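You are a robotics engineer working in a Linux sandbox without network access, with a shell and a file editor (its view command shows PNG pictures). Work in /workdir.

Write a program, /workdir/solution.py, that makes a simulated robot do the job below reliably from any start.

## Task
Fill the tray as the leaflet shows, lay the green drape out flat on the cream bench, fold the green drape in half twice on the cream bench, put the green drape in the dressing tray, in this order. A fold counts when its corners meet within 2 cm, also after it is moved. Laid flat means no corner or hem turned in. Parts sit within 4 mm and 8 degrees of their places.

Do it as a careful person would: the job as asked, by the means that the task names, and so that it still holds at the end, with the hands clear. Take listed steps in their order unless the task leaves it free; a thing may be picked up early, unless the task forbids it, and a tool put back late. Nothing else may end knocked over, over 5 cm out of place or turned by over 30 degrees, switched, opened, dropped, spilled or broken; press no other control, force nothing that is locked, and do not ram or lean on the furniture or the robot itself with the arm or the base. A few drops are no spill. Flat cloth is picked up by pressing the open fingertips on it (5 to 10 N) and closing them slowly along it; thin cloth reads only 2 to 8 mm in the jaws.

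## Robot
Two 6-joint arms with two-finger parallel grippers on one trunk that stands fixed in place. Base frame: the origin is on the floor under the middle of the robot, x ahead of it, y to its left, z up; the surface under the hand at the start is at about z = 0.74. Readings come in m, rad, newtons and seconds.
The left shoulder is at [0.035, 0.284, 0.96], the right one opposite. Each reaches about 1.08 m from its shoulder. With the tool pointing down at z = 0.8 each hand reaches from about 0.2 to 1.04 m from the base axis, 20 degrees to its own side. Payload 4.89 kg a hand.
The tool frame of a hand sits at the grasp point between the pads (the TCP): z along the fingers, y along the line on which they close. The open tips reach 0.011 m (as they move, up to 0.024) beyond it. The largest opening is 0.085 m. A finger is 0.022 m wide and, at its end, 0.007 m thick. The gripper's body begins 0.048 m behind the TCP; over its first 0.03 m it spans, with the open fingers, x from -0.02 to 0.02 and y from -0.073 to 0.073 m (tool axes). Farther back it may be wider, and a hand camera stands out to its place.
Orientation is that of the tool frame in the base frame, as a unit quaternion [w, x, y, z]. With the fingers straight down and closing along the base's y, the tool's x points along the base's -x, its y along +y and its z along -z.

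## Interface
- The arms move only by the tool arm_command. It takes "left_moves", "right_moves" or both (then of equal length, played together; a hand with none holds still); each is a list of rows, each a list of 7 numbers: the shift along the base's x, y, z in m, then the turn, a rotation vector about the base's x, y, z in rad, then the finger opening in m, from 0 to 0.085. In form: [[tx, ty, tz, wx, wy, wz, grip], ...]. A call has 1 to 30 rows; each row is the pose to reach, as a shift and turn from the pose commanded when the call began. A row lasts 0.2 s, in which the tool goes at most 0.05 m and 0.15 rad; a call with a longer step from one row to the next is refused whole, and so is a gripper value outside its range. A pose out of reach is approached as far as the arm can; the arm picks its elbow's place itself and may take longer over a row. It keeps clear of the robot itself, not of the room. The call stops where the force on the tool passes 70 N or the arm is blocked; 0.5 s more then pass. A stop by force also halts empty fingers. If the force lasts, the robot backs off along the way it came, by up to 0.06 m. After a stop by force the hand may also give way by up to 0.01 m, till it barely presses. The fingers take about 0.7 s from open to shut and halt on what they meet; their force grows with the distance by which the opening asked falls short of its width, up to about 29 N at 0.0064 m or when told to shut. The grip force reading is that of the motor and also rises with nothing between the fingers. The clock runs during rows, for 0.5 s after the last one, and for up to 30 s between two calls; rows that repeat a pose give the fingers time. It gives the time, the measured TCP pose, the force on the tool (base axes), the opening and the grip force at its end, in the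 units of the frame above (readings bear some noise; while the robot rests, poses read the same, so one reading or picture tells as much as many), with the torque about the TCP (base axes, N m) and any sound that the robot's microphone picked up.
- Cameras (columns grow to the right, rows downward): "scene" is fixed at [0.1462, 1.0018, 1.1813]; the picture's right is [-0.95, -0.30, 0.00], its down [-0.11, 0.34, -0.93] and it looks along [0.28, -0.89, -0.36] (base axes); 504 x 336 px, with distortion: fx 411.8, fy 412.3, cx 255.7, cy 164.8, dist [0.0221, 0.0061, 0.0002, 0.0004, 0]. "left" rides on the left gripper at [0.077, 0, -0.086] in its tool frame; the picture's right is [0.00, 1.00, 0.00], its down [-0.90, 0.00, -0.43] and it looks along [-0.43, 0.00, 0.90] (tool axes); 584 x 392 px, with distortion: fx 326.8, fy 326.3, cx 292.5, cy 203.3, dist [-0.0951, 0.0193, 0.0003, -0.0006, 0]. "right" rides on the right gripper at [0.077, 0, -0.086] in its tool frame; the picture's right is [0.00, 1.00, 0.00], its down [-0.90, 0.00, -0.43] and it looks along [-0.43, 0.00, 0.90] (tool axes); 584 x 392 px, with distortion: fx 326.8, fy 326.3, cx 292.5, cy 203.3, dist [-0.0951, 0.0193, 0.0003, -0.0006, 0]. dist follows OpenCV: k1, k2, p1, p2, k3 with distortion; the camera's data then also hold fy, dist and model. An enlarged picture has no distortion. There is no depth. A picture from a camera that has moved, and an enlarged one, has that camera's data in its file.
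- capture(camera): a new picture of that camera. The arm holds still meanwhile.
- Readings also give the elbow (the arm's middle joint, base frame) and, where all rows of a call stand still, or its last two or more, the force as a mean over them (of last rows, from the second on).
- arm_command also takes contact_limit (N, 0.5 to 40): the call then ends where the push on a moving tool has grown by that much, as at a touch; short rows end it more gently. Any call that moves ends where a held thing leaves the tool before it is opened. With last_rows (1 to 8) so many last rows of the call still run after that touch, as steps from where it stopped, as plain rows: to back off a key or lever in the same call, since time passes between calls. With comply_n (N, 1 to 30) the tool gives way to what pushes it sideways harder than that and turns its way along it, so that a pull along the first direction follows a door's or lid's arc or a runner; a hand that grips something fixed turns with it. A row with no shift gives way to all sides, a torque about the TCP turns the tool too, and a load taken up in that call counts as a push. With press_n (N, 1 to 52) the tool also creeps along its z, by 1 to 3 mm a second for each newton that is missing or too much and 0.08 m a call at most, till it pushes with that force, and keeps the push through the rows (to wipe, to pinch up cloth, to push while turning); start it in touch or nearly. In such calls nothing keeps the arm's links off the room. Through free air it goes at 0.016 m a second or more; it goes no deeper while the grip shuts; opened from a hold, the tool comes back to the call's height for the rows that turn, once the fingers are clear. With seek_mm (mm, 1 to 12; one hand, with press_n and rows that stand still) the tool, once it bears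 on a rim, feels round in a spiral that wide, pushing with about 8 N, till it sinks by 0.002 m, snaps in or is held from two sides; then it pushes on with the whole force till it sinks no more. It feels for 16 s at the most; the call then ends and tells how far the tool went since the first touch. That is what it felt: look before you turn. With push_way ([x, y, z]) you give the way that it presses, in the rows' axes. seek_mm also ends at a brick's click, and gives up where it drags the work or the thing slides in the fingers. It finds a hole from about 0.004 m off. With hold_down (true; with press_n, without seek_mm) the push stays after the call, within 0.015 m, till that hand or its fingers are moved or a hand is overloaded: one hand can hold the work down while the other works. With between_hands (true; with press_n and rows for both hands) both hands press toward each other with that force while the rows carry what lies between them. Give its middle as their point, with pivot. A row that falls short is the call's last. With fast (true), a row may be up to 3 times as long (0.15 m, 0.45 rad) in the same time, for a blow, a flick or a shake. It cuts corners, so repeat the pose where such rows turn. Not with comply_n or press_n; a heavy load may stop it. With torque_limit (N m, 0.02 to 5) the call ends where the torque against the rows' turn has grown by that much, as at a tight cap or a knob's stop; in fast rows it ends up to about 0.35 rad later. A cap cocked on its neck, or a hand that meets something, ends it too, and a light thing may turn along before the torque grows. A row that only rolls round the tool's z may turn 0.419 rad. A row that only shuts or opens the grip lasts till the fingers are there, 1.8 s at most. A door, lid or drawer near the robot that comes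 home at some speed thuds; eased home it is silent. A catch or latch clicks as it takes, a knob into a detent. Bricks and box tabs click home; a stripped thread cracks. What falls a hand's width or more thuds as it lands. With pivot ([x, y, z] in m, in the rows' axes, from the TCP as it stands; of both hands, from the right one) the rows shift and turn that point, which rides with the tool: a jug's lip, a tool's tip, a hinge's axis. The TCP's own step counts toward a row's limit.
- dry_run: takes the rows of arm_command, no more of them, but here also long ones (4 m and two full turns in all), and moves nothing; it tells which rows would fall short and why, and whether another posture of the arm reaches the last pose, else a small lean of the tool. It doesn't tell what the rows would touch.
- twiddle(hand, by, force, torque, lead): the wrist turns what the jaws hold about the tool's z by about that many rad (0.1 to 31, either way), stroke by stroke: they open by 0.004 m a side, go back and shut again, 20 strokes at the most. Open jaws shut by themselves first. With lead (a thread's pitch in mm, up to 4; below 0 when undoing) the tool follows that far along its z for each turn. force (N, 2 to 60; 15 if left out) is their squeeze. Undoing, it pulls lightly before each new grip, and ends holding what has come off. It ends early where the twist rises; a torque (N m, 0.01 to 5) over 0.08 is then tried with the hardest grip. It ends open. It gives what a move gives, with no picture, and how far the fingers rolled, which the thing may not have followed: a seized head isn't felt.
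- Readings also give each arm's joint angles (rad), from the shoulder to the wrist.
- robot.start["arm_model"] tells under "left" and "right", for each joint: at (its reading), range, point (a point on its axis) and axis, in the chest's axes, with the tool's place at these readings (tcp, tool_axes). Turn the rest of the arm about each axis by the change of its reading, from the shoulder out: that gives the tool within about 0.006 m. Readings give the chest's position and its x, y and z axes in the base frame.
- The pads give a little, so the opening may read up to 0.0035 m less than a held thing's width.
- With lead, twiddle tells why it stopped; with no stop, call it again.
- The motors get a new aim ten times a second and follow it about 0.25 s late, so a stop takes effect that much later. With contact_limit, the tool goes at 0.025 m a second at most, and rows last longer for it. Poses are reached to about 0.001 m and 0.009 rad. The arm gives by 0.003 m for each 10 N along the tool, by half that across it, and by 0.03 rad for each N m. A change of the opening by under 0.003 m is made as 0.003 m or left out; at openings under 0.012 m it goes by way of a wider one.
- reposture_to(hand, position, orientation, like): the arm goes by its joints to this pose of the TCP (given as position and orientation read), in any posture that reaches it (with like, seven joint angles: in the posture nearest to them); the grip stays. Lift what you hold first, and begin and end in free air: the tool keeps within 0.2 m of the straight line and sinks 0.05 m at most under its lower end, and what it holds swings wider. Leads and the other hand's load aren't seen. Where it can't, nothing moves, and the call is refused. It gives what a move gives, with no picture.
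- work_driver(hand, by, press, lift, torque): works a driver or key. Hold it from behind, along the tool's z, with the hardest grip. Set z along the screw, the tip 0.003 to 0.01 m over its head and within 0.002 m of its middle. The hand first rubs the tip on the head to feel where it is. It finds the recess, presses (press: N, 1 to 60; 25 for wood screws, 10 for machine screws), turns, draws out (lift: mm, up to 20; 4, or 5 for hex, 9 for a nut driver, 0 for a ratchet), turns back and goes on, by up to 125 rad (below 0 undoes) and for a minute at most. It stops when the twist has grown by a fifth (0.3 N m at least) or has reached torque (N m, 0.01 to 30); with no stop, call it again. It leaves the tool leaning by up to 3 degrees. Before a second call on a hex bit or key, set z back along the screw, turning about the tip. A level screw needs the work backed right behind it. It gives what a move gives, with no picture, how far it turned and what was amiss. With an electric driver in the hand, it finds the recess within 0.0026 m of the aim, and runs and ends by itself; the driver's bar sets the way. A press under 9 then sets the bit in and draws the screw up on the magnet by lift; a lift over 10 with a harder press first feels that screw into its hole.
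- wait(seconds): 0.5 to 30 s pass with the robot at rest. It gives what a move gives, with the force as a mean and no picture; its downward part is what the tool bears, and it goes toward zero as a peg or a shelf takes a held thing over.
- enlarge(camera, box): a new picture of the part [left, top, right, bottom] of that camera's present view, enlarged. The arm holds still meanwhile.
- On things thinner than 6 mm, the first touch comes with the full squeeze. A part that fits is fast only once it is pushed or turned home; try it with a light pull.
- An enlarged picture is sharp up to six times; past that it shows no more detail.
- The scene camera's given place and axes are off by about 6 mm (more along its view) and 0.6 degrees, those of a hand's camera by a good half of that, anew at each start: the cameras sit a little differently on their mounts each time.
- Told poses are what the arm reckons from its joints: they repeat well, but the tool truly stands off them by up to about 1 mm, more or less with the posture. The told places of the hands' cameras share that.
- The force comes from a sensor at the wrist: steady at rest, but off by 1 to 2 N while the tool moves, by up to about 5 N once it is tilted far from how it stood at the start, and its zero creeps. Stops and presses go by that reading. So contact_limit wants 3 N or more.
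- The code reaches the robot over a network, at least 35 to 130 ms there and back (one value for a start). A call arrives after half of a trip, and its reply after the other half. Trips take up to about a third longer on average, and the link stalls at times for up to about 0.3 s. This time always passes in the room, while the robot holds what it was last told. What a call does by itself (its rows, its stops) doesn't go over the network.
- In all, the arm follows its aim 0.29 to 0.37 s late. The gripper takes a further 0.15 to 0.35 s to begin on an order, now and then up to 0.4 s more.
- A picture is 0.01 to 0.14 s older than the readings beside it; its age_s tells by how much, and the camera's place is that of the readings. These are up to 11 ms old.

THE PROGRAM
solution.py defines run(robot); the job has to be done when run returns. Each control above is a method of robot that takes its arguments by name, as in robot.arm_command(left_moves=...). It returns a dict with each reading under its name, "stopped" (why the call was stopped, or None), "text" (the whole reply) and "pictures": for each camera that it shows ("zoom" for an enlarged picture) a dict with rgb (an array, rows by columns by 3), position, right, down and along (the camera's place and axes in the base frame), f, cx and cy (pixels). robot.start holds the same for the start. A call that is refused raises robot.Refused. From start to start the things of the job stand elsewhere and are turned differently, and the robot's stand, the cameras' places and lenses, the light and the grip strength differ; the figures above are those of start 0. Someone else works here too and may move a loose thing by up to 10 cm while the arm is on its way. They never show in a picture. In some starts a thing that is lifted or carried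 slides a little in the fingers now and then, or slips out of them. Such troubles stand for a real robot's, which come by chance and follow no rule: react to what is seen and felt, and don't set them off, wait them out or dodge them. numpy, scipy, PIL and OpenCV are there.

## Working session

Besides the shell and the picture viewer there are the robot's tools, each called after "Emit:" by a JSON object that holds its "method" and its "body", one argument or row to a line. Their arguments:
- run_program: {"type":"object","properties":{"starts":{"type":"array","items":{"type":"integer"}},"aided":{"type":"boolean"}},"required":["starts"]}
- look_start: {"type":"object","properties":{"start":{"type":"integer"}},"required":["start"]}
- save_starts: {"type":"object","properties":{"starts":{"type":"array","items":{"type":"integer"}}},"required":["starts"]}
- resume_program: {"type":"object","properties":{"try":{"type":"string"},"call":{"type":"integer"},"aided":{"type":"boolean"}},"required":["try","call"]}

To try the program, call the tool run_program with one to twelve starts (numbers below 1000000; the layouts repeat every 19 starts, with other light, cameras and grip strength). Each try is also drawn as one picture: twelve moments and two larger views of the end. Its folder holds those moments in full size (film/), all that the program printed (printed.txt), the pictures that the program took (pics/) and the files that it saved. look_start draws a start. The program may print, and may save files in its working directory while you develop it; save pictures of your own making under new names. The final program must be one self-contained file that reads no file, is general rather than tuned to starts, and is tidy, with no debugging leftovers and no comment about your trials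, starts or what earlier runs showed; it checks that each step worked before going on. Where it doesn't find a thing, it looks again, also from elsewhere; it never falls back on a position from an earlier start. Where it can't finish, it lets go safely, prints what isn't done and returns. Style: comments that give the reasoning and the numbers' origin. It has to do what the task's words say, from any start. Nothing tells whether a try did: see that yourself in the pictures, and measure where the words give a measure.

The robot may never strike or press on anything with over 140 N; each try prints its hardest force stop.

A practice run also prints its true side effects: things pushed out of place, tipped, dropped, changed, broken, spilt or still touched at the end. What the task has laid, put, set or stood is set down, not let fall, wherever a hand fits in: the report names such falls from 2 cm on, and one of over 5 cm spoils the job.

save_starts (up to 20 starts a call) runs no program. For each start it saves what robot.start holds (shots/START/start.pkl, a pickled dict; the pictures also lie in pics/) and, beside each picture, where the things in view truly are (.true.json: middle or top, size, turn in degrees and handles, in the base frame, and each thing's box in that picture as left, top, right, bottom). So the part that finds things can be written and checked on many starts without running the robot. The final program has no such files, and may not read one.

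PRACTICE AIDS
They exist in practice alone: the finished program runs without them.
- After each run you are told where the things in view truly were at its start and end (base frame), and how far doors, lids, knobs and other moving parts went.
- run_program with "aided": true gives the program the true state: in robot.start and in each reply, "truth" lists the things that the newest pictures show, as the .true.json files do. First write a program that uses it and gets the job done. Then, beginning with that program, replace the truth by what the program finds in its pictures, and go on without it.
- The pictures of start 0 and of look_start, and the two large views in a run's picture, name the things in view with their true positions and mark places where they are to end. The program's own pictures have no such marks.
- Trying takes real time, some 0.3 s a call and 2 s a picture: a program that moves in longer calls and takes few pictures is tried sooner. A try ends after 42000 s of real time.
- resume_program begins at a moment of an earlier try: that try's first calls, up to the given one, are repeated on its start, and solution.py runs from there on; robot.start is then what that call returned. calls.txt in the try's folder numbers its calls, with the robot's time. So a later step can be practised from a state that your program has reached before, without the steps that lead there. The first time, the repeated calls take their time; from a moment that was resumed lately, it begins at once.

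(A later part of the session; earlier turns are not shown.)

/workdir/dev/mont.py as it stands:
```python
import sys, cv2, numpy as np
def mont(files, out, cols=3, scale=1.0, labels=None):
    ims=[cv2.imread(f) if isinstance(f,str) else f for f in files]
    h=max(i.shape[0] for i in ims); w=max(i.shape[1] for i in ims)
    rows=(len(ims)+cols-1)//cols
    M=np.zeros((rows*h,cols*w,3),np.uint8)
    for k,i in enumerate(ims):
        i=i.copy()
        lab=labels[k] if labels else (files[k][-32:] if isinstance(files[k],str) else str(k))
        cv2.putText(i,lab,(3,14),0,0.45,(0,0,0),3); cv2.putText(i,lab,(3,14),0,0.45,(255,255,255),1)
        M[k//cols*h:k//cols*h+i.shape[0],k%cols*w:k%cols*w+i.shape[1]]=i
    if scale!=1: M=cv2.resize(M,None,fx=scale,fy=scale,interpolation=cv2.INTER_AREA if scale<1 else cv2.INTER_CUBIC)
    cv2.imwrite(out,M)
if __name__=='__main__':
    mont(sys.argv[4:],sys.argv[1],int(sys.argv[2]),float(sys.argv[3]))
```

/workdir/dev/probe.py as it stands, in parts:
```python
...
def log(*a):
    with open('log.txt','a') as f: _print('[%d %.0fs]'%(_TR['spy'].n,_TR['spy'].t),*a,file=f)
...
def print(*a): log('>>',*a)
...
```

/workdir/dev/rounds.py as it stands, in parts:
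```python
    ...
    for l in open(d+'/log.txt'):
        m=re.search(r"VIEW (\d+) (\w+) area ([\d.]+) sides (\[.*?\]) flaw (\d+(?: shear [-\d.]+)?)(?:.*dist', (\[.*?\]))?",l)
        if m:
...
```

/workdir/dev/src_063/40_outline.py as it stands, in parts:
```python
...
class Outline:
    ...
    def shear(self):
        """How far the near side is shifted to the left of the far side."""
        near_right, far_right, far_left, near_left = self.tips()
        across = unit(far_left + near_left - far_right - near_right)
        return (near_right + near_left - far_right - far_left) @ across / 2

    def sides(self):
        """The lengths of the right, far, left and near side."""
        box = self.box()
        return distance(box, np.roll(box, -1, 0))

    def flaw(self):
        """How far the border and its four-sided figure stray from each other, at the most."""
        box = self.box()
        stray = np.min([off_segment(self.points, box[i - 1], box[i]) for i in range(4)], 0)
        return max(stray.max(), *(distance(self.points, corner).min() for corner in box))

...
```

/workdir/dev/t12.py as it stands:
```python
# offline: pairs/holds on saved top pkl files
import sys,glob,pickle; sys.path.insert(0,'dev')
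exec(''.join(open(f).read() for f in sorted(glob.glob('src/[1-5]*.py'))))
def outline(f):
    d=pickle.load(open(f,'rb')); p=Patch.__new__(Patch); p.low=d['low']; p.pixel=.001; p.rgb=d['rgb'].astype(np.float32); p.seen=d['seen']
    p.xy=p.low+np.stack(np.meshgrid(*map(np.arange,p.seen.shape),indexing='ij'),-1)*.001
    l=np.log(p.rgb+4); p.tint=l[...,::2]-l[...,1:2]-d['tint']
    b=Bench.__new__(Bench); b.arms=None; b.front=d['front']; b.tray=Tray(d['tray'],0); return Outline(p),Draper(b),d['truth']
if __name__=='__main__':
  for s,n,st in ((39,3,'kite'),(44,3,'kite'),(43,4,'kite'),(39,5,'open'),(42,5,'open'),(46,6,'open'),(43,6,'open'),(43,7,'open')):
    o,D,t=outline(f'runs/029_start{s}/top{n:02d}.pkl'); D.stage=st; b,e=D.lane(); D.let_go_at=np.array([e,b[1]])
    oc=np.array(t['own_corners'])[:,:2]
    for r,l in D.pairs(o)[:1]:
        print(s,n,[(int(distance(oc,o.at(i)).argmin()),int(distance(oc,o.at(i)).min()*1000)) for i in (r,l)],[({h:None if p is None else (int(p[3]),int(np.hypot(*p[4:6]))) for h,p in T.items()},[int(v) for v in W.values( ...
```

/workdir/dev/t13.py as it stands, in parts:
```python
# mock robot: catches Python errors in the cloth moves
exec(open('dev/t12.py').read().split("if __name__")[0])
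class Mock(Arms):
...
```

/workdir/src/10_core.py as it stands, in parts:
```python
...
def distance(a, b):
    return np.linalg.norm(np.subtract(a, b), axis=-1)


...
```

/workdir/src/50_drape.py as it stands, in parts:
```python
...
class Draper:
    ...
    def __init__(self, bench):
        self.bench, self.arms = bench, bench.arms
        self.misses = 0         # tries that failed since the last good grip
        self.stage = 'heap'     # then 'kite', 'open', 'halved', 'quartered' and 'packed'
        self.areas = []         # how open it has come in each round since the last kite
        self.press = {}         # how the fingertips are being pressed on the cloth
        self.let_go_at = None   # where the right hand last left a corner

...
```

```bash
cd /workdir; python3 dev/rounds.py '066*'
```

```text
148: >the load slipped out of the finger >the iodine vial is not to be seen >the iodine vial is not to be seen >the iodine vial is not to be seen >the iodine vial is not to be seen >the iodine vial is not to be seen >the iodine vial is not to be seen >the iodine vial is not to be seen | 2h 0.24 p2.2 | 3k 0.44 p2.5,10.1 | 4o 0.67 p6.8,2.5 | 5o 0.91 p2.5,6.5
   6 open 0.98 [390,372,389,390] f9 s-2.3 d[377,385,391,395] p2.9,2.9
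   7 halv 0.49 [193,382,191,393] f8 s-4.2 d[4,15] p6.8 p6.1 p6.1,4.7
   8 quar 0.25 [197,189,198,199] f7 s4.8 d[20] p8.6,4.0
   9 pack 0.26 [201,195,199,201] f9 s-1.4 d[23] >Not done: the iodine vial is not i END t 745.8 real 3976
149: >the load slipped out of the finger | 2h 0.24 p2.1 | 3k 0.46 p2.3,2.3 | 4o 0.61 p2.3,2.3
   5 open 0.99 [388,376,395,392] f9 s2.7 d[380,391,393,396] p2.3,2.3
   6 halv 0.50 [195,386,195,394] f6 s-0.1 d[5,7] p4.0 p4.0 >a move was refused: the controller | 7k 0.22 p3.6,5.3 >the fingers did not take the cloth | 8k 0.21 p12.0,7.6 >the fingers did not take the cloth | 9k 0.20 p2.1,4.0 | 10o 0.42 p2.7,4.0 | 11o 0.45 p1.3 >the fingers did not take the cloth | 12h 0.45 p2.3 | 13k 0.31 p1.7,3.6 >the load slipped out of the finger | 14h 0.14 p7.6 | 15k 0.15 p1.3 >the fingers did not take the cloth | 16h 0.16 p2.7 | 17k 0.26 p2.3,2.3 | 18o 0.68 p10.1,2.3
   19 open 0.96 [391,372,377,391] f18 s-12.9 d[359,361,379,382] p6.7,2.3 | 20o 0.93 p2.3,2.3
   21 open 0.96 [387,356,394,397] f16 s-18.6 d[361,366,378,382] p2.7,2.7
   22 open 0.96 [392,363,385,395] f18 s25.9 d[348,378,381,384] p2.7,3.2
   23 open 0.99 [388,378,394,390] f9 s-4.7 d[372,380,388,392] p2.3,2.3
   24 halv 0.50 [195,385,194,395] f9 s0.8 d[7,11] p3.6 p3.2 >the fingers did not take the cloth
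   25 halv 0.46 [194,343,199,387] f22 s-0.7 d[7,12] p2.3 | 26k 0.44 p2.7,2.3 | 27o 0.37 p2.1 >Not done: the drape does not lie f END t 1442.6 real 8254
150: >the load slipped out of the finger | 2h 0.24 p1.6 >the fingers did not take the cloth | 3h 0.24 p5.1 | 4k 0.33 p0.0,2.3 >the fingers did not take the cloth | 5k 0.33 p2.3,2.7 | 6o 0.75 p3.1,3.1 | 7o 0.83 p2.3,2.7
   8 open 0.98 [392,371,386,392] f7 s3.5 d[381,390,391,396] p2.3,2.3
   9 halv 0.50 [197,385,189,393] f8 s-1.8 d[4,7] p4.3 p4.3 p4.3,4.7
   10 quar 0.25 [196,188,198,203] f9 s3.8 d[14] p4.7,3.5 >the fingers did not take the cloth
   11 quar 0.25 [190,185,198,205] f9 s0.3 d[14] p4.7,6.6
   12 pack 0.26 [200,193,196,202] f7 s0.9 d[16] >The tray is filled and holds the f END t 654.7 real 3939
151: >the load slipped out of the finger | 2h 0.29 p1.5 >the fingers did not take the cloth | 3h 0.29 p3.2 | 4k 0.39 p2.0,2.7 | 5o 0.71 p2.7,3.2
   6 open 0.98 [389,376,385,392] f7 s3.9 d[380,386,389,398] p3.5,2.7
   7 halv 0.50 [197,386,195,397] f9 s-0.0 d[6,8] p3.5 p3.5 p3.5,4.0
   8 quar 0.25 [196,191,198,199] f3 s0.8 d[18] p8.5,4.0
   9 pack 0.27 [215,194,197,205] f17 s-1.9 d[23] p4.0 | 10k 0.33 p2.5,2.5 | 11o 0.33 p2.5 | 12k 0.48 p10.5,2.5 >the fingers did not take the cloth | 13k 0.47 p3.2,2.7 | 14o 0.61 p2.7,2.5 | 15o 0.90 p2.5,2.5
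   16 open 0.98 [391,372,392,393] f7 s0.3 d[379,389,390,394] p3.2,2.7
   17 halv 0.48 [191,383,182,396] f14 s-3.2 d[9,11] p2.5 | 18k 0.31 p3.5,3.2 >the fingers did not take the cloth | 19k 0.29 p7.3,4.5 >the fingers did not take the cloth | 20k 0.29 p6.0,3.5 | 21o 0.30 p2.5 | 22k 0.41 p3.5,2.5 >the fingers did not take the cloth | 23k 0.40 p3.2,3.2 >the arm was stopped: stopped in ro | 24o 0.47 p5.5,6.7
   25 open 0.96 [387,362,394,395] f20 s15.9 d[336,384,389,392] p4.0,5.3
   26 open 0.98 [388,372,390,392] f8 s-5.4 d[380,389,390,396] p2.7,2.7 >Not done: the drape does not lie f END t 1431.8 real 7930
152: | 2h 0.23 p0.0 >the fingers did not take the cloth | 3h 0.23 p1.7 >the load slipped out of the finger | 4h 0.21 p2.0 | 5k 0.49 p2.5,2.5 | 6o 0.82 p3.1,2.5
   7 open 0.97 [389,359,399,399] f20 s9.0 d[344,372,388,398] p2.5,2.5
   8 open 1.00 [396,379,389,394] f8 s-1.6 d[376,388,392,394] p2.5,2.5
   9 halv 0.51 [199,389,193,394] f8 s-3.6 d[7,7] p4.8 p4.5 p4.5,4.8
   10 quar 0.26 [198,192,201,202] f8 s5.7 d[12] p8.1,7.3
   11 pack 0.26 [196,193,199,198] f4 s-0.2 d[13] >The tray is filled and holds the f END t 560.8 real 3325
153: >the load slipped out of the finger | 2h 0.29 p2.4 | 3k 0.34 p3.2,2.4 | 4o 0.47 p2.4,2.4
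   5 open 0.98 [392,375,390,390] f9 s2.5 d[382,385,387,396] p2.4,3.2
   6 halv 0.50 [192,390,195,392] f10 s-4.3 d[10,11] p1.6 >the fingers did not take the cloth | 7h 0.50 p3.2 | 8k 0.28 p2.0,2.8 | 9o 0.28 p1.6 >the fingers did not take the cloth | 10h 0.28 p2.4 | 11k 0.34 p2.0,2.4 | 12o 0.36 p2.0 | 13k 0.40 p4.8,2.0 >the fingers did not take the cloth | 14k 0.38 p2.8,2.4 >the arm was stopped: stopped in ro | 15o 0.41 p2.8,3.2 | 16o 0.42 p2.4 | 17k 0.28 p4.0,3.6 >the fingers did not take the cloth | 18k 0.27 p6.0,2.4 >the fingers did not take the cloth | 19k 0.27 p2.8,2.8 | 20o 0.41 p1.6 >the fingers did not take the cloth | 21h 0.42 p6.8 | 22k 0.33 p3.2,2.4 | 23o 0.32 p3.2 | 24k 0.30 p2.8,2.4 | 25o 0.31 p3.6 | 26k 0.30 p3.6,2.8 >the fingers did not take the cloth >Not done: the drape does not lie f END t 1317.2 real 7790
154: | 2h 0.23 p2.0 | 3k 0.42 p2.4,10.0 | 4o 0.62 p6.8,2.7 | 5o 0.93 p2.7,0.0 >the fingers did not take the cloth | 6o 0.92 p6.8,4.1
   7 open 0.94 [389,362,380,388] f27 s19.4 d[318,349,389,390] p2.7,2.4
   8 open 0.97 [385,375,391,388] f9 s7.6 d[383,389,390,394] p2.4,3.2
   9 open 0.97 [386,374,391,388] f7 s-1.4 d[384,389,391,395] p2.4,2.4
   10 halv 0.49 [194,382,189,389] f7 s-0.7 d[5,6] p3.6 p3.6 p3.6,4.4
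   11 quar 0.25 [194,188,196,197] f6 s3.0 d[10] p8.3,12.8
   12 pack 0.27 [224,200,212,211] f31 s7.1 d[130] p2.0 | 13k 0.21 p2.0,4.4 | 14o 0.36 p2.4 | 15k 0.39 p2.4,3.6 | 16o 0.90 p2.7,2.4 | 17o 0.90 p2.7,2.7
   18 open 0.94 [384,363,382,385] f10 s9.2 d[375,377,393,394] p3.2,3.2
   19 open 0.96 [386,372,388,385] f7 s1.5 d[384,389,390,391] p2.7,2.4
   20 halv 0.48 [192,380,188,388] f8 s-0.8 d[2,10] p3.6 p3.6 p3.6,4.4
   21 quar 0.25 [196,188,196,196] f6 s2.7 d[14] p7.1,7.7
   22 pack 0.26 [203,194,200,201] f5 s0.6 d[18] >The tray is filled and holds the f END t 1272.5 real 7428
155: >the load slipped out of the finger | 2h 0.23 p3.5 | 3k 0.38 p2.4,5.9 | 4o 0.70 p2.4,5.9
   5 open 0.96 [385,363,393,396] f16 s-10.7 d[328,386,391,398] p2.7,2.7 | 6o 0.88 p0.0,2.7 >the fingers did not take the cloth | 7o 0.86 p3.2,4.9 | 8o 0.89 p3.5,2.7 | 9o 0.90 p2.7,0.0 >the fingers did not take the cloth | 10o 0.89 p2.4,2.4
   11 open 0.98 [390,369,393,394] f15 s13.6 d[365,390,390,393] p2.4,2.7
   12 open 0.98 [388,373,390,392] f7 s-1.3 d[380,387,388,395] p2.7,2.7
   13 halv 0.50 [191,384,195,396] f8 s-1.0 d[7,14] p4.3 p4.3 p4.3,3.5
   14 quar 0.25 [202,190,197,195] f11 s0.1 d[22] p4.3 | 15k 0.32 p0.0,2.7 >the fingers did not take the cloth | 16k 0.32 p2.4,3.2 | 17o 0.40 p3.5,2.4 | 18o 0.76 p2.4,2.7
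   19 open 0.99 [390,380,392,388] f8 s-1.4 d[386,389,389,391] p4.9,2.4
   20 halv 0.50 [194,385,193,395] f9 s-0.9 d[4,12] p2.4 | 21k 0.32 p4.1,10.0 >the fingers did not take the cloth | 22k 0.32 p2.7,11.1 >the arm was stopped: stopped in ro | 23o 0.45 p2.4,2.7 | 24o 0.39 p2.7 | 25k 0.27 p4.9,3.5 >the fingers did not take the cloth | 26k 0.27 p5.9,4.1 >the fingers did not take the cloth >Not done: the drape does not lie f END t 1317.4 real 7632
156: >the fingers missed the second gall >the load slipped out of the finger | 2h 0.26 p2.0 | 3k 0.49 p2.0,2.3 | 4o 0.47 p2.6,2.6
   5 open 0.99 [394,366,397,399] f21 s15.4 d[349,375,392,398] p2.3,2.6
   6 open 1.00 [393,378,395,396] f14 s-14.5 d[373,382,389,393] p2.3,2.3
   7 open 0.99 [390,368,397,397] f9 s5.8 d[372,385,390,395] p4.3,3.6
   8 open 1.01 [394,378,395,396] f7 s-0.8 d[381,390,391,397] p2.3,2.3
   9 halv 0.51 [197,391,193,395] f7 s-3.2 d[3,6] p4.0 p3.6 p3.6,4.3
   10 quar 0.26 [199,193,199,199] f5 s3.8 d[11] p7.9,6.9
   11 pack 0.26 [201,194,200,202] f6 s1.9 d[10] >The tray is filled and holds the f END t 746.9 real 4179
157: >the load slipped out of the finger | 2h 0.24 p1.9 | 3k 0.45 p1.9,2.4 | 4o 0.63 p2.4,1.9 | 5o 0.82 p2.4 | 6k 0.37 p3.6,2.9 >the fingers did not take the cloth | 7k 0.36 p4.3,3.2 >the fingers did not take the cloth | 8k 0.34 p4.0,4.0 | 9o 0.32 p2.4 | 10k 0.35 p1.9,2.4 | 11o 0.31 p1.9 >the load slipped out of the finger | 12h 0.19 p3.2 | 13k 0.44 p1.9,3.2 | 14o 0.59 p2.9,2.4 | 15o 0.73 p2.4,2.4 | 16o 0.71 p6.5,3.6 | 17o 0.92 p1.9,2.4
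   18 open 0.97 [392,370,377,392] f10 s-1.9 d[378,383,390,393] p2.9,0.0 >the fingers did not take the cloth
   19 open 0.96 [382,378,383,381] f8 s-4.8 d[375,385,390,390] p2.4,6.0
   20 halv 0.50 [190,387,195,399] f11 s-1.2 d[16,16] p2.4 | 21k 0.31 p4.0,2.9 >the fingers did not take the cloth | 22k 0.31 p8.4,6.7 >the fingers did not take the cloth | 23k 0.31 p4.3,2.4 | 24o 0.40 p2.4 | 25k 0.45 p2.9,2.9 | 26o 0.33 p1.9 | 27k 0.34 p1.9,2.4 >Not done: the drape does not lie f END t 1366.5 real 7877
158: >the load slipped out of the finger >the load slipped out of the finger | 2h 0.22 p2.4 | 3k 0.40 p2.0,3.3 | 4o 0.78 p8.8,2.9
   5 open 0.94 [388,346,388,394] f14 s17.0 d[359,364,390,398] p0.0,2.4 >the fingers did not take the cloth
   6 open 0.94 [371,362,388,392] f12 s4.7 d[364,376,376,393] p3.5,2.9
   7 open 0.96 [389,368,385,389] f6 s-3.2 d[382,386,391,396] p2.9,2.9
   8 halv 0.49 [193,382,190,390] f7 s-2.8 d[4,6] p4.0 p4.0 p4.0,4.0
   9 quar 0.25 [195,186,197,194] f4 s4.2 d[13] p11.2,6.4
   10 pack 0.26 [199,194,201,198] f3 s2.8 d[9] >The tray is filled and holds the f END t 667.5 real 3809
159: | 2h 0.25 p2.4 | 3k 0.48 p2.9,2.4 | 4o 0.68 p6.0,2.4 >the load slipped out of the finger | 5h 0.17 p4.3 | 6k 0.24 p2.4,4.0 | 7o 0.29 p7.9 | 8k 0.28 p1.6,3.6 >the fingers did not take the cloth | 9k 0.29 p4.0,2.9 >the fingers did not take the cloth | 10k 0.29 p1.9,4.0 | 11o 0.61 p4.0,2.4 | 12o 0.81 p3.6,4.8
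   13 open 0.97 [384,374,391,390] f13 s1.5 d[378,382,386,393] p2.4,2.4
   14 open 0.97 [383,374,390,390] f11 s10.7 d[376,385,388,393] p2.4,2.4
   15 open 0.97 [384,369,391,389] f9 s-1.6 d[380,383,390,390] p3.2,2.9
   16 halv 0.49 [197,387,187,388] f9 s3.1 d[2,20] p4.3 p4.0 p4.0,5.3
   17 quar 0.24 [190,190,194,194] f8 s2.5 d[98] p12.0,7.2
   18 pack 0.26 [202,195,198,200] f5 s0.1 d[23] >Not done: the first gallipot is no END t 982.9 real 5918
```

```bash
cd /workdir; grep -a -B6 -A3 "refused" runs/066_start149/log.txt | cut -c1-420; for s in 151 153 155; do echo == $s; grep -a -B5 -A2 "arm was stopped" runs/066_start$s/log.txt | cut -c1-420; done; echo; grep -a -v "press\|lowered" runs/066_start148/log.txt | sed -n 1,24p | cut -c1-250
```

```text
[219 386s] TRACK fold_across hung [[0.477, 0.051, 0.788], [0.475, 0.052, 0.787], [0.449, 0.445, 0.789], [0.463, 0.432, 0.791]] [2.3, 2.3] [[0.4708, 0.4222, 0.9708], [0.4707, 0.0706, 0.9702]]
[226 400s] VIEW 6 halved area 0.50 sides [195, 386, 195, 394] flaw 6 shear -0.1 ('open', 0.5, 'dist', [5, 7, 394, 396, 397, 399])
[234 413s] pinch halved {'left': (4.0, 0, [-12.0, 0.0])}
[234 413s]    press [[('l', 9.8, 24.4, 46.8)], [('l', 9.8, 27.2, 4.0)]]
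[235 415s] pinch halved {'left': (4.0, 0, [-12.0, 0.0])}
[235 415s]    press None
[237 455s] >> Trying again: a move was refused: the controller broke the call off; the robot may have moved
[243 469s] clearance 187.1 296.0
[250 486s] VIEW 7 kite area 0.22 sides [197, 189, 177, 197] flaw 37 shear -45.8 ('open', 0.21, 'dist', [10, 17, 37, 44, 47, 54])
[266 509s] pinch kite {'left': (3.6, 0, [-12.0, 2.0]), 'right': (5.3, 0, [31.0, -1.0])}
== 151
[668 1213s] >> Trying again: the fingers did not take the cloth as they should
[676 1223s] VIEW 23 kite area 0.40 sides [223, 475, 268, 352] flaw 100 shear -5.6 ('open', 0.39, 'dist', [27, 231, 240, 323, 341, 489])
[692 1250s] pinch kite {'left': (3.2, 16, [-12.0, -3.0]), 'right': (3.2, 16, [12.0, 2.0])}
[692 1250s]    press [[('l', 5.9, 25.4, 46.0), ('r', 0.4, 28.3, 46.5)], [('l', 5.6, 25.5, 46.0), ('r', 3.0, 24.9, 46.5)], [('l', 6.7, 25.3, 46.5), ('r', 3.9, 24.5, 46.5)], [('l', 6.1, 25.4, 46.0), ('r', 5.0, 24.5, 46.7)], [('l', 5.7, 25.4, 46.0), ('r', 7.1, 24.0, 46.5)], [('l', 6.9, 28.2, 3.2), ('r', 4.7, 26.8, 3.2)]]
[701 1270s] STOP stopped in row 2 (left hand): the force on the tool passed its limit at 97 N (the readings are from after the  0.05 0.056
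[701 1270s] >> Trying again: the arm was stopped: stopped in row 2 (left hand): the force on the tool passed its limit at 97 N (the readings are from after the stop) (hand on the other arm); the commanded pose is now the measured one
[704 1276s] VIEW 24 open area 0.47 sides [424, 152, 383, 240] flaw 74 shear -16.8 ('open', 0.48, 'dist', [114, 144, 205, 208, 346, 412])
[716 1300s] pinch open {'left': (5.5, -83, [-2.0, -4.0]), 'right': (6.7, -93, [1.0, 0.0])}
== 153
[382 680s] >> Trying again: the fingers did not take the cloth as they should
[388 689s] VIEW 14 kite area 0.38 sides [215, 482, 215, 482] flaw 165 shear -3.4 ('open', 0.38, 'dist', [117, 228, 234, 266, 317, 494])
[406 712s] pinch kite {'left': (2.8, 6, [-12.0, -1.0]), 'right': (2.4, 6, [12.0, 1.0])}
[406 712s]    press [[('l', 1.6, 30.7, 45.6), ('r', 3.8, 24.5, 46.0)], [('l', 1.0, 28.5, 45.6), ('r', 7.0, 24.4, 46.0)], [('l', 1.6, 26.3, 45.6), ('r', 6.7, 24.6, 46.0)], [('l', 3.9, 25.5, 46.0), ('r', 6.3, 24.5, 46.0)], [('l', 5.6, 25.3, 46.0), ('r', 6.5, 24.2, 46.0)], [('l', 6.2, 25.2, 46.0), ('r', 6.6, 24.2, 46.0)], [('l', 5.2, 27.6, 2.8), ('r', 5.5, 26.9, 2.4)]]
[415 732s] STOP stopped in row 3 (left hand): the force on the tool passed its limit at 90 N (the readings are from after the  0.05 0.0584
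[415 732s] >> Trying again: the arm was stopped: stopped in row 3 (left hand): the force on the tool passed its limit at 90 N (the readings are from after the stop) (hand on the other arm); the commanded pose is now the measured one
[419 741s] VIEW 15 open area 0.41 sides [387, 190, 364, 166] flaw 38 shear -16.7 ('open', 0.41, 'dist', [34, 173, 191, 204, 358, 387])
[435 770s] pinch open {'left': (2.8, -100, [-2.0, -3.0]), 'right': (3.2, -120, [1.0, -1.0])}
== 155
[538 1084s] >> Trying again: the fingers did not take the cloth as they should
[544 1093s] VIEW 22 kite area 0.32 sides [217, 362, 208, 377] flaw 80 shear -30.5 ('open', 0.34, 'dist', [67, 262, 265, 271, 298, 535])
[554 1112s] pinch kite {'left': (2.7, 13, [-11.0, -4.0]), 'right': (11.1, 13, [11.0, 4.0])}
[554 1112s]    press [[('l', 7.6, 25.2, 46.4), ('r', 6.0, 23.8, 46.4)], [('l', 6.5, 25.3, 45.9), ('r', 6.5, 23.4, 46.4)], [('l', 5.7, 27.5, 2.7), ('r', 6.1, 26.7, 11.1)]]
[562 1132s] STOP stopped in row 3 (left hand): the force on the tool passed its limit at 85 N (the readings are from after the  0.0508 0.0581
[562 1132s] >> Trying again: the arm was stopped: stopped in row 3 (left hand): the force on the tool passed its limit at 85 N (the readings are from after the stop) (hand on the other arm); the commanded pose is now the measured one
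[565 1138s] VIEW 23 open area 0.45 sides [407, 211, 319, 217] flaw 39 shear 25.6 ('open', 0.46, 'dist', [35, 196, 212, 237, 387, 389])
[566 1138s] dry right hand would fall short: row 4, 5, 9, 10 (row 4: joint 6 at its end (1 is at the shoulder); short by 0.062 m and 0.384 rad; an

[11 17s] tray [ 0.7738 -0.1231] -0.25 front 0.499 mount [ 0.1  -0.18  0.06] [-1.1, -0.3, -1.0]
[18 28s] picked first gallipot err [0.5, 2.1] 0.0504 yaw 60.0
[26 39s] seated first gallipot True [(0.89, 2, None), (0.44, 16, 0)] ([-1.2, -0.1], 0.764, 0)
[33 52s] picked second gallipot err [0.0, 1.2] 0.0504 yaw 0.0
[41 62s] seated second gallipot True [(0.85, 2, None), (0.42, 14, 6), (0.4, 59, None)] ([-0.4, -0.1], 0.764, 0)
[48 75s] picked iodine vial err [-0.2, 0.3] 0.0317 yaw 60.0
[51 79s] DROPPED iodine vial 0.26 [-18. -30.]
[53 83s] >> Trying again: the load slipped out of the fingers
[57 87s] seated iodine vial False [] ([57.6, -330.3], 0.756, 90)
[61 93s] inspect iodine vial [707.0, -271.3] None [(0.41, 21, None), (0.41, 28, None)] ([913.0, -559.0, 756.0], 90)
[67 102s] inspect iodine vial [719.0, -287.3] None [] ([913.0, -559.0, 756.0], 90)
[69 104s] inspect iodine vial [551.0, -229.3] None [(0.48, 2, None)] ([913.0, -559.0, 756.0], 90)
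[71 106s] inspect iodine vial [523.0, -29.3] None [(0.42, 1, None)] ([913.0, -559.0, 756.0], 90)
[77 112s] >> Trying again: the iodine vial is not to be seen
[81 117s] seated iodine vial False [] ([57.6, -330.3], 0.756, 90)
[85 122s] inspect iodine vial [707.0, -271.3] None [(0.42, 21, None)] ([913.0, -559.0, 756.0], 90)
[91 132s] inspect iodine vial [719.0, -287.3] None [(0.41, 42, None), (0.4, 7, None)] ([913.0, -559.0, 756.0], 90)
[93 133s] inspect iodine vial [549.0, -229.3] None [(0.48, 1, None)] ([913.0, -559.0, 756.0], 90)
[95 136s] inspect iodine vial [833.0, -229.3] None [(0.47, 10, None), (0.47, 42, None)] ([913.0, -559.0, 756.0], 90)
[101 144s] >> Trying again: the iodine vial is not to be seen
[105 149s] seated iodine vial False [] ([57.6, -330.3], 0.756, 90)
[109 155s] inspect iodine vial [707.0, -271.3] None [(0.41, 45, None), (0.4, 27, None), (0.4, 22, None)] ([913.0, -559.0, 756.0], 90)
[115 165s] inspect iodine vial [719.0, -287.3] None [(0.41, 42, None), (0.4, 7, None)] ([913.0, -559.0, 756.0], 90)
[117 168s] inspect iodine vial [549.0, -229.3] None [(0.48, 1, None)] ([913.0, -559.0, 756.0], 90)
```

```bash
cd /workdir; sed -n 230,240p runs/066_start149/calls.txt; grep -a "pinch halved" runs/066_start15[026]/log.txt | cut -c1-90; cat > dev/t29.py <<'E'
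exec(open('dev/t12.py').read().split("if __name__")[0])
import re
for r in sorted(glob.glob('runs/'+sys.argv[1])):
    L=open(r+'/log.txt').read()
    V={int(m[1]):m[2] for m in re.finditer(r'VIEW (\d+) (\w+)',L)}
    for n,st in V.items():
        if st=='halved' and V[n-1]!='halved':
            o,D,t=outline(f'{r}/top{n:02d}.pkl'); o0,_,t0=outline(f'{r}/top{n-1:02d}.pkl')
            c0=np.array(t0['own_corners']); c=np.array(t['own_corners'])
            idx=np.argsort(c0[:,1]); R=sorted(idx[:2],key=lambda i:c0[i,0]); Lf=sorted(idx[2:],key=lambda i:c0[i,0])
            f=lambda v:str(np.round(v*1000).astype(int).tolist()).replace(' ','')
            out=f"{r[-3:]} {n:2d} flat s{o0.shear()*1000:5.1f} | far-near: R {f(c[R[1]]-c[R[0]]):12s} L {f(c[Lf[1]]-c[Lf[0]]):12s} halved {f(o.sides())} f{o.flaw()*1000:.1f}"
            order=[R[1],R[0],Lf[0],Lf[1]]
            for k in (1,2,3):
                if V.get(n+k) in('quartered','packed'):
                    q=np.array(outline(f'{r}/top{n+k:02d}.pkl')[2]['own_corners'])[order]; q[:,:2]-=q[1,:2].copy(); q[:,2]-=.74
                    out+=f"\n          {V[n+k][:4]} Rf,Rn,Ln,Lf {f(q)} D{max(distance(a,b) for a in q for b in q)*1000:.0f}"
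                else: break
            print(out)
E
python3 dev/t29.py '066*'
```

```text
230 404.3 s capture
231 406.6 s arm_command
232 408.3 s arm_command
233 411.8 s arm_command
234 412.7 s arm_command
235 415.4 s arm_command
236 417.0 s arm_command
237 455.3 s arm_command
238 456.6 s arm_command
239 457.9 s arm_command
240 461.5 s arm_command
runs/066_start150/log.txt:[281 477s] pinch halved {'left': (4.3, 0, [-12.0, -0.0])}
runs/066_start150/log.txt:[282 480s] pinch halved {'left': (4.3, 0, [-12.0, -0.0])}
runs/066_start150/log.txt:[287 513s] pinch halved {'left': (4.3, 0, [-12.0, -0.0]), 'right
runs/066_start152/log.txt:[254 433s] pinch halved {'left': (4.8, 0, [-12.0, -0.0])}
runs/066_start152/log.txt:[255 435s] pinch halved {'left': (4.5, 0, [-12.0, -0.0])}
runs/066_start152/log.txt:[260 464s] pinch halved {'left': (4.5, 0, [-12.0, -0.0]), 'right
runs/066_start156/log.txt:[326 605s] pinch halved {'left': (4.0, 0, [-12.0, 0.0])}
runs/066_start156/log.txt:[327 608s] pinch halved {'left': (3.6, 0, [-12.0, 0.0])}
runs/066_start156/log.txt:[332 643s] pinch halved {'left': (3.6, 0, [-12.0, -0.0]), 'right
148  7 flat s -2.4 | far-near: R [1,4,-2]     L [-1,5,-15]   halved [194,383,192,393] f8.9
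          quar Rf,Rn,Ln,Lf [[-4,5,2],[0,0,1],[3,-2,20],[-4,-1,4]] D21
          pack Rf,Rn,Ln,Lf [[-9,10,6],[0,0,5],[6,6,23],[-10,12,7]] D23
149  6 flat s  2.7 | far-near: R [4,-3,0]     L [7,-2,-2]    halved [196,386,196,395] f6.8
149 24 flat s -4.8 | far-near: R [2,7,-3]     L [0,8,-8]     halved [196,386,194,395] f9.4
150  9 flat s  3.5 | far-near: R [4,2,-2]     L [6,3,-3]     halved [198,386,190,394] f7.9
          quar Rf,Rn,Ln,Lf [[-4,4,2],[0,0,1],[0,-8,8],[-3,-4,3]] D14
          quar Rf,Rn,Ln,Lf [[-3,4,3],[0,0,1],[2,-9,8],[-3,-3,4]] D15
          pack Rf,Rn,Ln,Lf [[-3,0,7],[0,0,5],[9,-7,13],[-5,1,8]] D17
151  7 flat s  3.9 | far-near: R [7,-5,-1]    L [3,-5,-2]    halved [197,386,195,397] f9.5
          quar Rf,Rn,Ln,Lf [[-16,10,1],[0,0,1],[-15,3,7],[-15,10,6]] D19
          pack Rf,Rn,Ln,Lf [[-17,10,5],[0,0,5],[-3,-6,9],[-18,12,9]] D23
151 17 flat s  0.2 | far-near: R [8,5,0]      L [4,7,-8]     halved [191,383,183,396] f14.7
152  9 flat s -1.5 | far-near: R [7,1,-1]     L [4,5,-4]     halved [200,390,194,394] f8.8
          quar Rf,Rn,Ln,Lf [[-6,4,3],[0,0,1],[3,-3,9],[-5,1,5]] D13
          pack Rf,Rn,Ln,Lf [[-3,1,6],[0,0,5],[9,0,11],[-1,2,7]] D13
153  6 flat s  2.5 | far-near: R [-10,5,-2]   L [5,6,-7]     halved [192,390,195,392] f10.7
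154 10 flat s -1.2 | far-near: R [6,1,-1]     L [4,3,-2]     halved [194,382,189,390] f7.4
          quar Rf,Rn,Ln,Lf [[-3,4,2],[0,0,1],[-1,-6,6],[-5,-2,2]] D11
          pack Rf,Rn,Ln,Lf [[-32,126,5],[0,0,5],[6,7,8],[-32,115,5]] D130
154 20 flat s  1.2 | far-near: R [1,0,-2]     L [3,7,-7]     halved [193,381,188,388] f8.2
          quar Rf,Rn,Ln,Lf [[-10,6,3],[0,0,1],[-3,-4,11],[-9,-2,6]] D15
          pack Rf,Rn,Ln,Lf [[-6,3,6],[0,0,6],[9,-2,15],[-6,2,8]] D18
155 13 flat s -1.5 | far-near: R [2,7,-1]     L [12,8,-2]    halved [192,385,196,397] f8.5
          quar Rf,Rn,Ln,Lf [[-6,7,3],[0,0,1],[-11,2,8],[-19,11,3]] D22
155 20 flat s -1.6 | far-near: R [3,3,-2]     L [5,11,-2]    halved [194,385,194,395] f9.8
156  9 flat s -0.9 | far-near: R [2,2,-2]     L [5,3,-2]     halved [197,391,194,396] f7.1
          quar Rf,Rn,Ln,Lf [[-8,6,1],[0,0,1],[-4,-4,5],[-9,2,2]] D11
          pack Rf,Rn,Ln,Lf [[-5,2,6],[0,0,5],[1,-5,10],[-5,1,7]] D10
157 20 flat s -4.7 | far-near: R [-12,11,-2]  L [9,14,1]     halved [190,388,195,400] f12.2
158  8 flat s -3.3 | far-near: R [4,2,-2]     L [3,5,-2]     halved [193,382,190,390] f8.0
          quar Rf,Rn,Ln,Lf [[-11,5,3],[0,0,1],[-11,4,8],[-13,3,5]] D14
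          pack Rf,Rn,Ln,Lf [[-9,4,5],[0,0,5],[-3,4,10],[-8,5,8]] D10
159 16 flat s -1.5 | far-near: R [2,0,-2]     L [-6,8,-18]   halved [197,388,187,388] f8.9
          quar Rf,Rn,Ln,Lf [[-98,-3,1],[0,0,1],[-85,-2,20],[-97,-2,4]] D98
          pack Rf,Rn,Ln,Lf [[-8,-3,7],[0,0,5],[6,2,24],[-11,3,8]] D23
```

```bash
cd /workdir; cat dev/close.py; cat dev/tops.py | head -20; ls runs/066*/close*
```

```text
# close.py out glob... : montage of close-ups with the true corners marked
import sys,glob,pickle,numpy as np,cv2
def proj(shot,P,mount):
    from scipy.spatial.transform import Rotation as R
    ax=np.array([shot[k] for k in('right','down','along')],float); o=np.array(shot['position'])+mount[3:]@ax; ax=R.from_rotvec(mount[:3]).as_matrix()@ax
    l=(np.array(P)-o)@ax.T; return np.stack([shot['f']*l[:,0]/l[:,2]+shot['cx'],shot.get('fy',shot['f'])*l[:,1]/l[:,2]+shot['cy']],-1)
if __name__=='__main__':
    which=sys.argv[1].split(','); rows=[]
    for f in sum([sorted(glob.glob(g)) for g in sys.argv[2:]],[]):
        D=pickle.load(open(f,'rb')); row=[]
        for name,full,z in D['views']:
            for w in which:
                if w.rstrip('F')!=name: continue
                s=full if w.endswith('F') else z
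                im=s['rgb'][:,:,::-1].astype(float); im=np.clip(im*150/np.percentile(im[...,1],30),0,255).astype(np.uint8).copy()
                k=480/im.shape[1]; im=cv2.resize(im,(480,int(im.shape[0]*k)),interpolation=cv2.INTER_AREA); im=np.vstack([im,np.zeros((400,480,3),np.uint8)])[:322].copy()
                if D['truth']:
                    c=np.array(D['truth']['own_corners'])
                    for q,h in zip(proj(s,c,D['mount'])*k,c[:,2]): cv2.circle(im,tuple(int(v) for v in q),2,(0,0,255),-1)
                cv2.putText(im,f[5:8]+' '+f.split('start')[1].replace('/close',':')[:-4]+' '+D['stage'][:4],(3,14),0,.5,(255,0,255)); row.append(im)
        rows.append(np.hstack(row))
    n=max(1,3//len(which))
    while len(rows)%n: rows.append(rows[0]*0)
    cv2.imwrite('out/a.png',np.vstack([np.hstack(rows[i:i+n]) for i in range(0,len(rows),n)]))
# tops.py run-prefix [scale] [maxcols] [first]: one row of top views per start
import sys,glob,cv2,numpy as np,re; sys.path.insert(0,'/workdir/dev')
from mont import mont
sc=float(sys.argv[2]) if len(sys.argv)>2 else .6; mc=int(sys.argv[3]) if len(sys.argv)>3 else 8; first=int(sys.argv[4]) if len(sys.argv)>4 else 0
D=sorted([d for p in sys.argv[1].split(',') for d in glob.glob(f'/workdir/runs/{p}')],key=lambda d:int(d.split('start')[1])); R=[sorted(glob.glob(d+'/top*.png')) for d in D]
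R=[r[first:][:mc] for r in R]; n=max(map(len,R)); ims=[];lab=[]
for d,r in zip(D,R):
    for k in range(n):
        ims.append(cv2.resize(cv2.imread(r[k]),None,fx=sc,fy=sc,interpolation=cv2.INTER_AREA) if k<len(r) else np.zeros((5,5,3),np.uint8)); lab.append(d.split('start')[1]+' '+r[k].split('top')[-1][:-4] if k<len(r) else '')
mont(ims,'/workdir/out/a.png',n*(2 if n<=4 and len(D)>3 else 1),1,lab)
runs/066_start148/close08.pkl
runs/066_start148/close09.pkl
runs/066_start150/close10.pkl
runs/066_start150/close11.pkl
runs/066_start150/close12.pkl
runs/066_start151/close08.pkl
runs/066_start151/close09.pkl
runs/066_start152/close10.pkl
runs/066_start152/close11.pkl
runs/066_start154/close11.pkl
runs/066_start154/close12.pkl
runs/066_start154/close21.pkl
runs/066_start154/close22.pkl
runs/066_start155/close14.pkl
runs/066_start156/close10.pkl
runs/066_start156/close11.pkl
runs/066_start158/close09.pkl
runs/066_start158/close10.pkl
runs/066_start159/close17.pkl
runs/066_start159/close18.pkl
```

```bash
cd /workdir; python3 dev/close.py top,diag,low runs/066_start148/close09.pkl runs/066_start151/close08.pkl runs/066_start155/close14.pkl runs/066_start156/close11.pkl
```

```text
(no output)
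```

View /workdir/out/a.png

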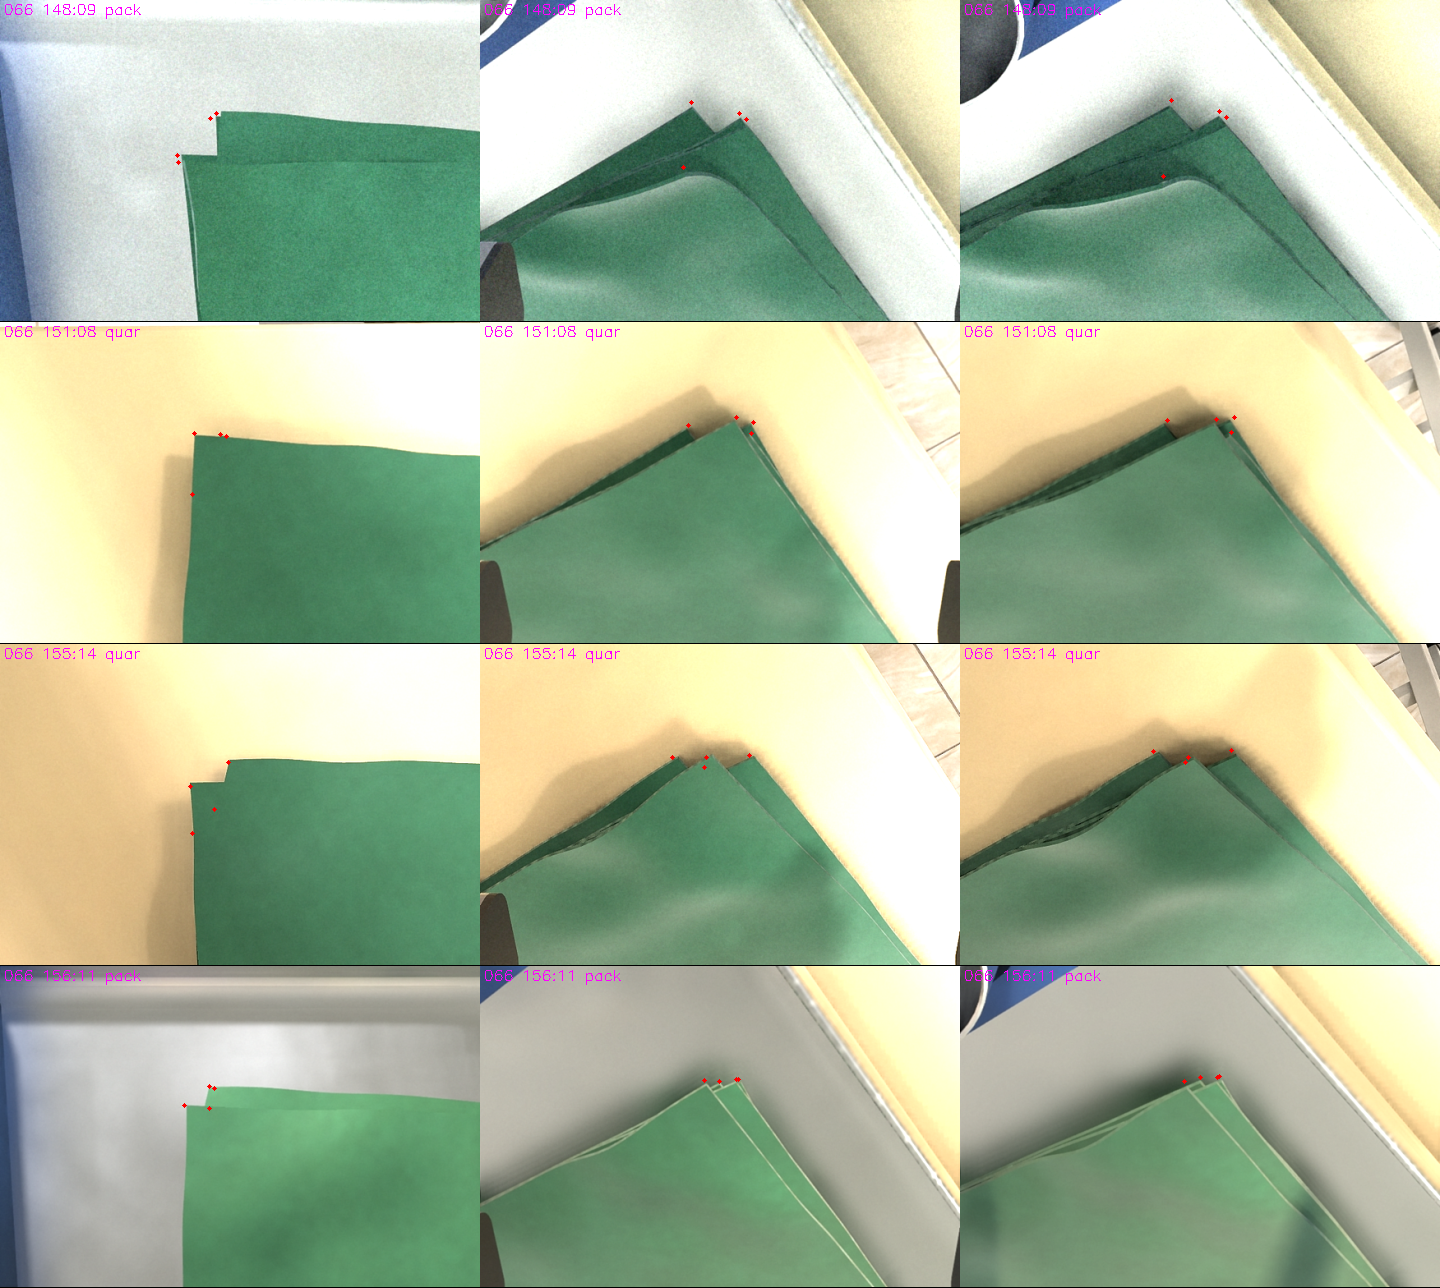

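```bash
cd /workdir; python3 dev/mont.py out/a.png 7 0.62 $(ls runs/066_start153/top*.png | sed -n 6,26p) $(ls runs/066_start157/top*.png | sed -n 2,15p)
```

```text
(no output)
```

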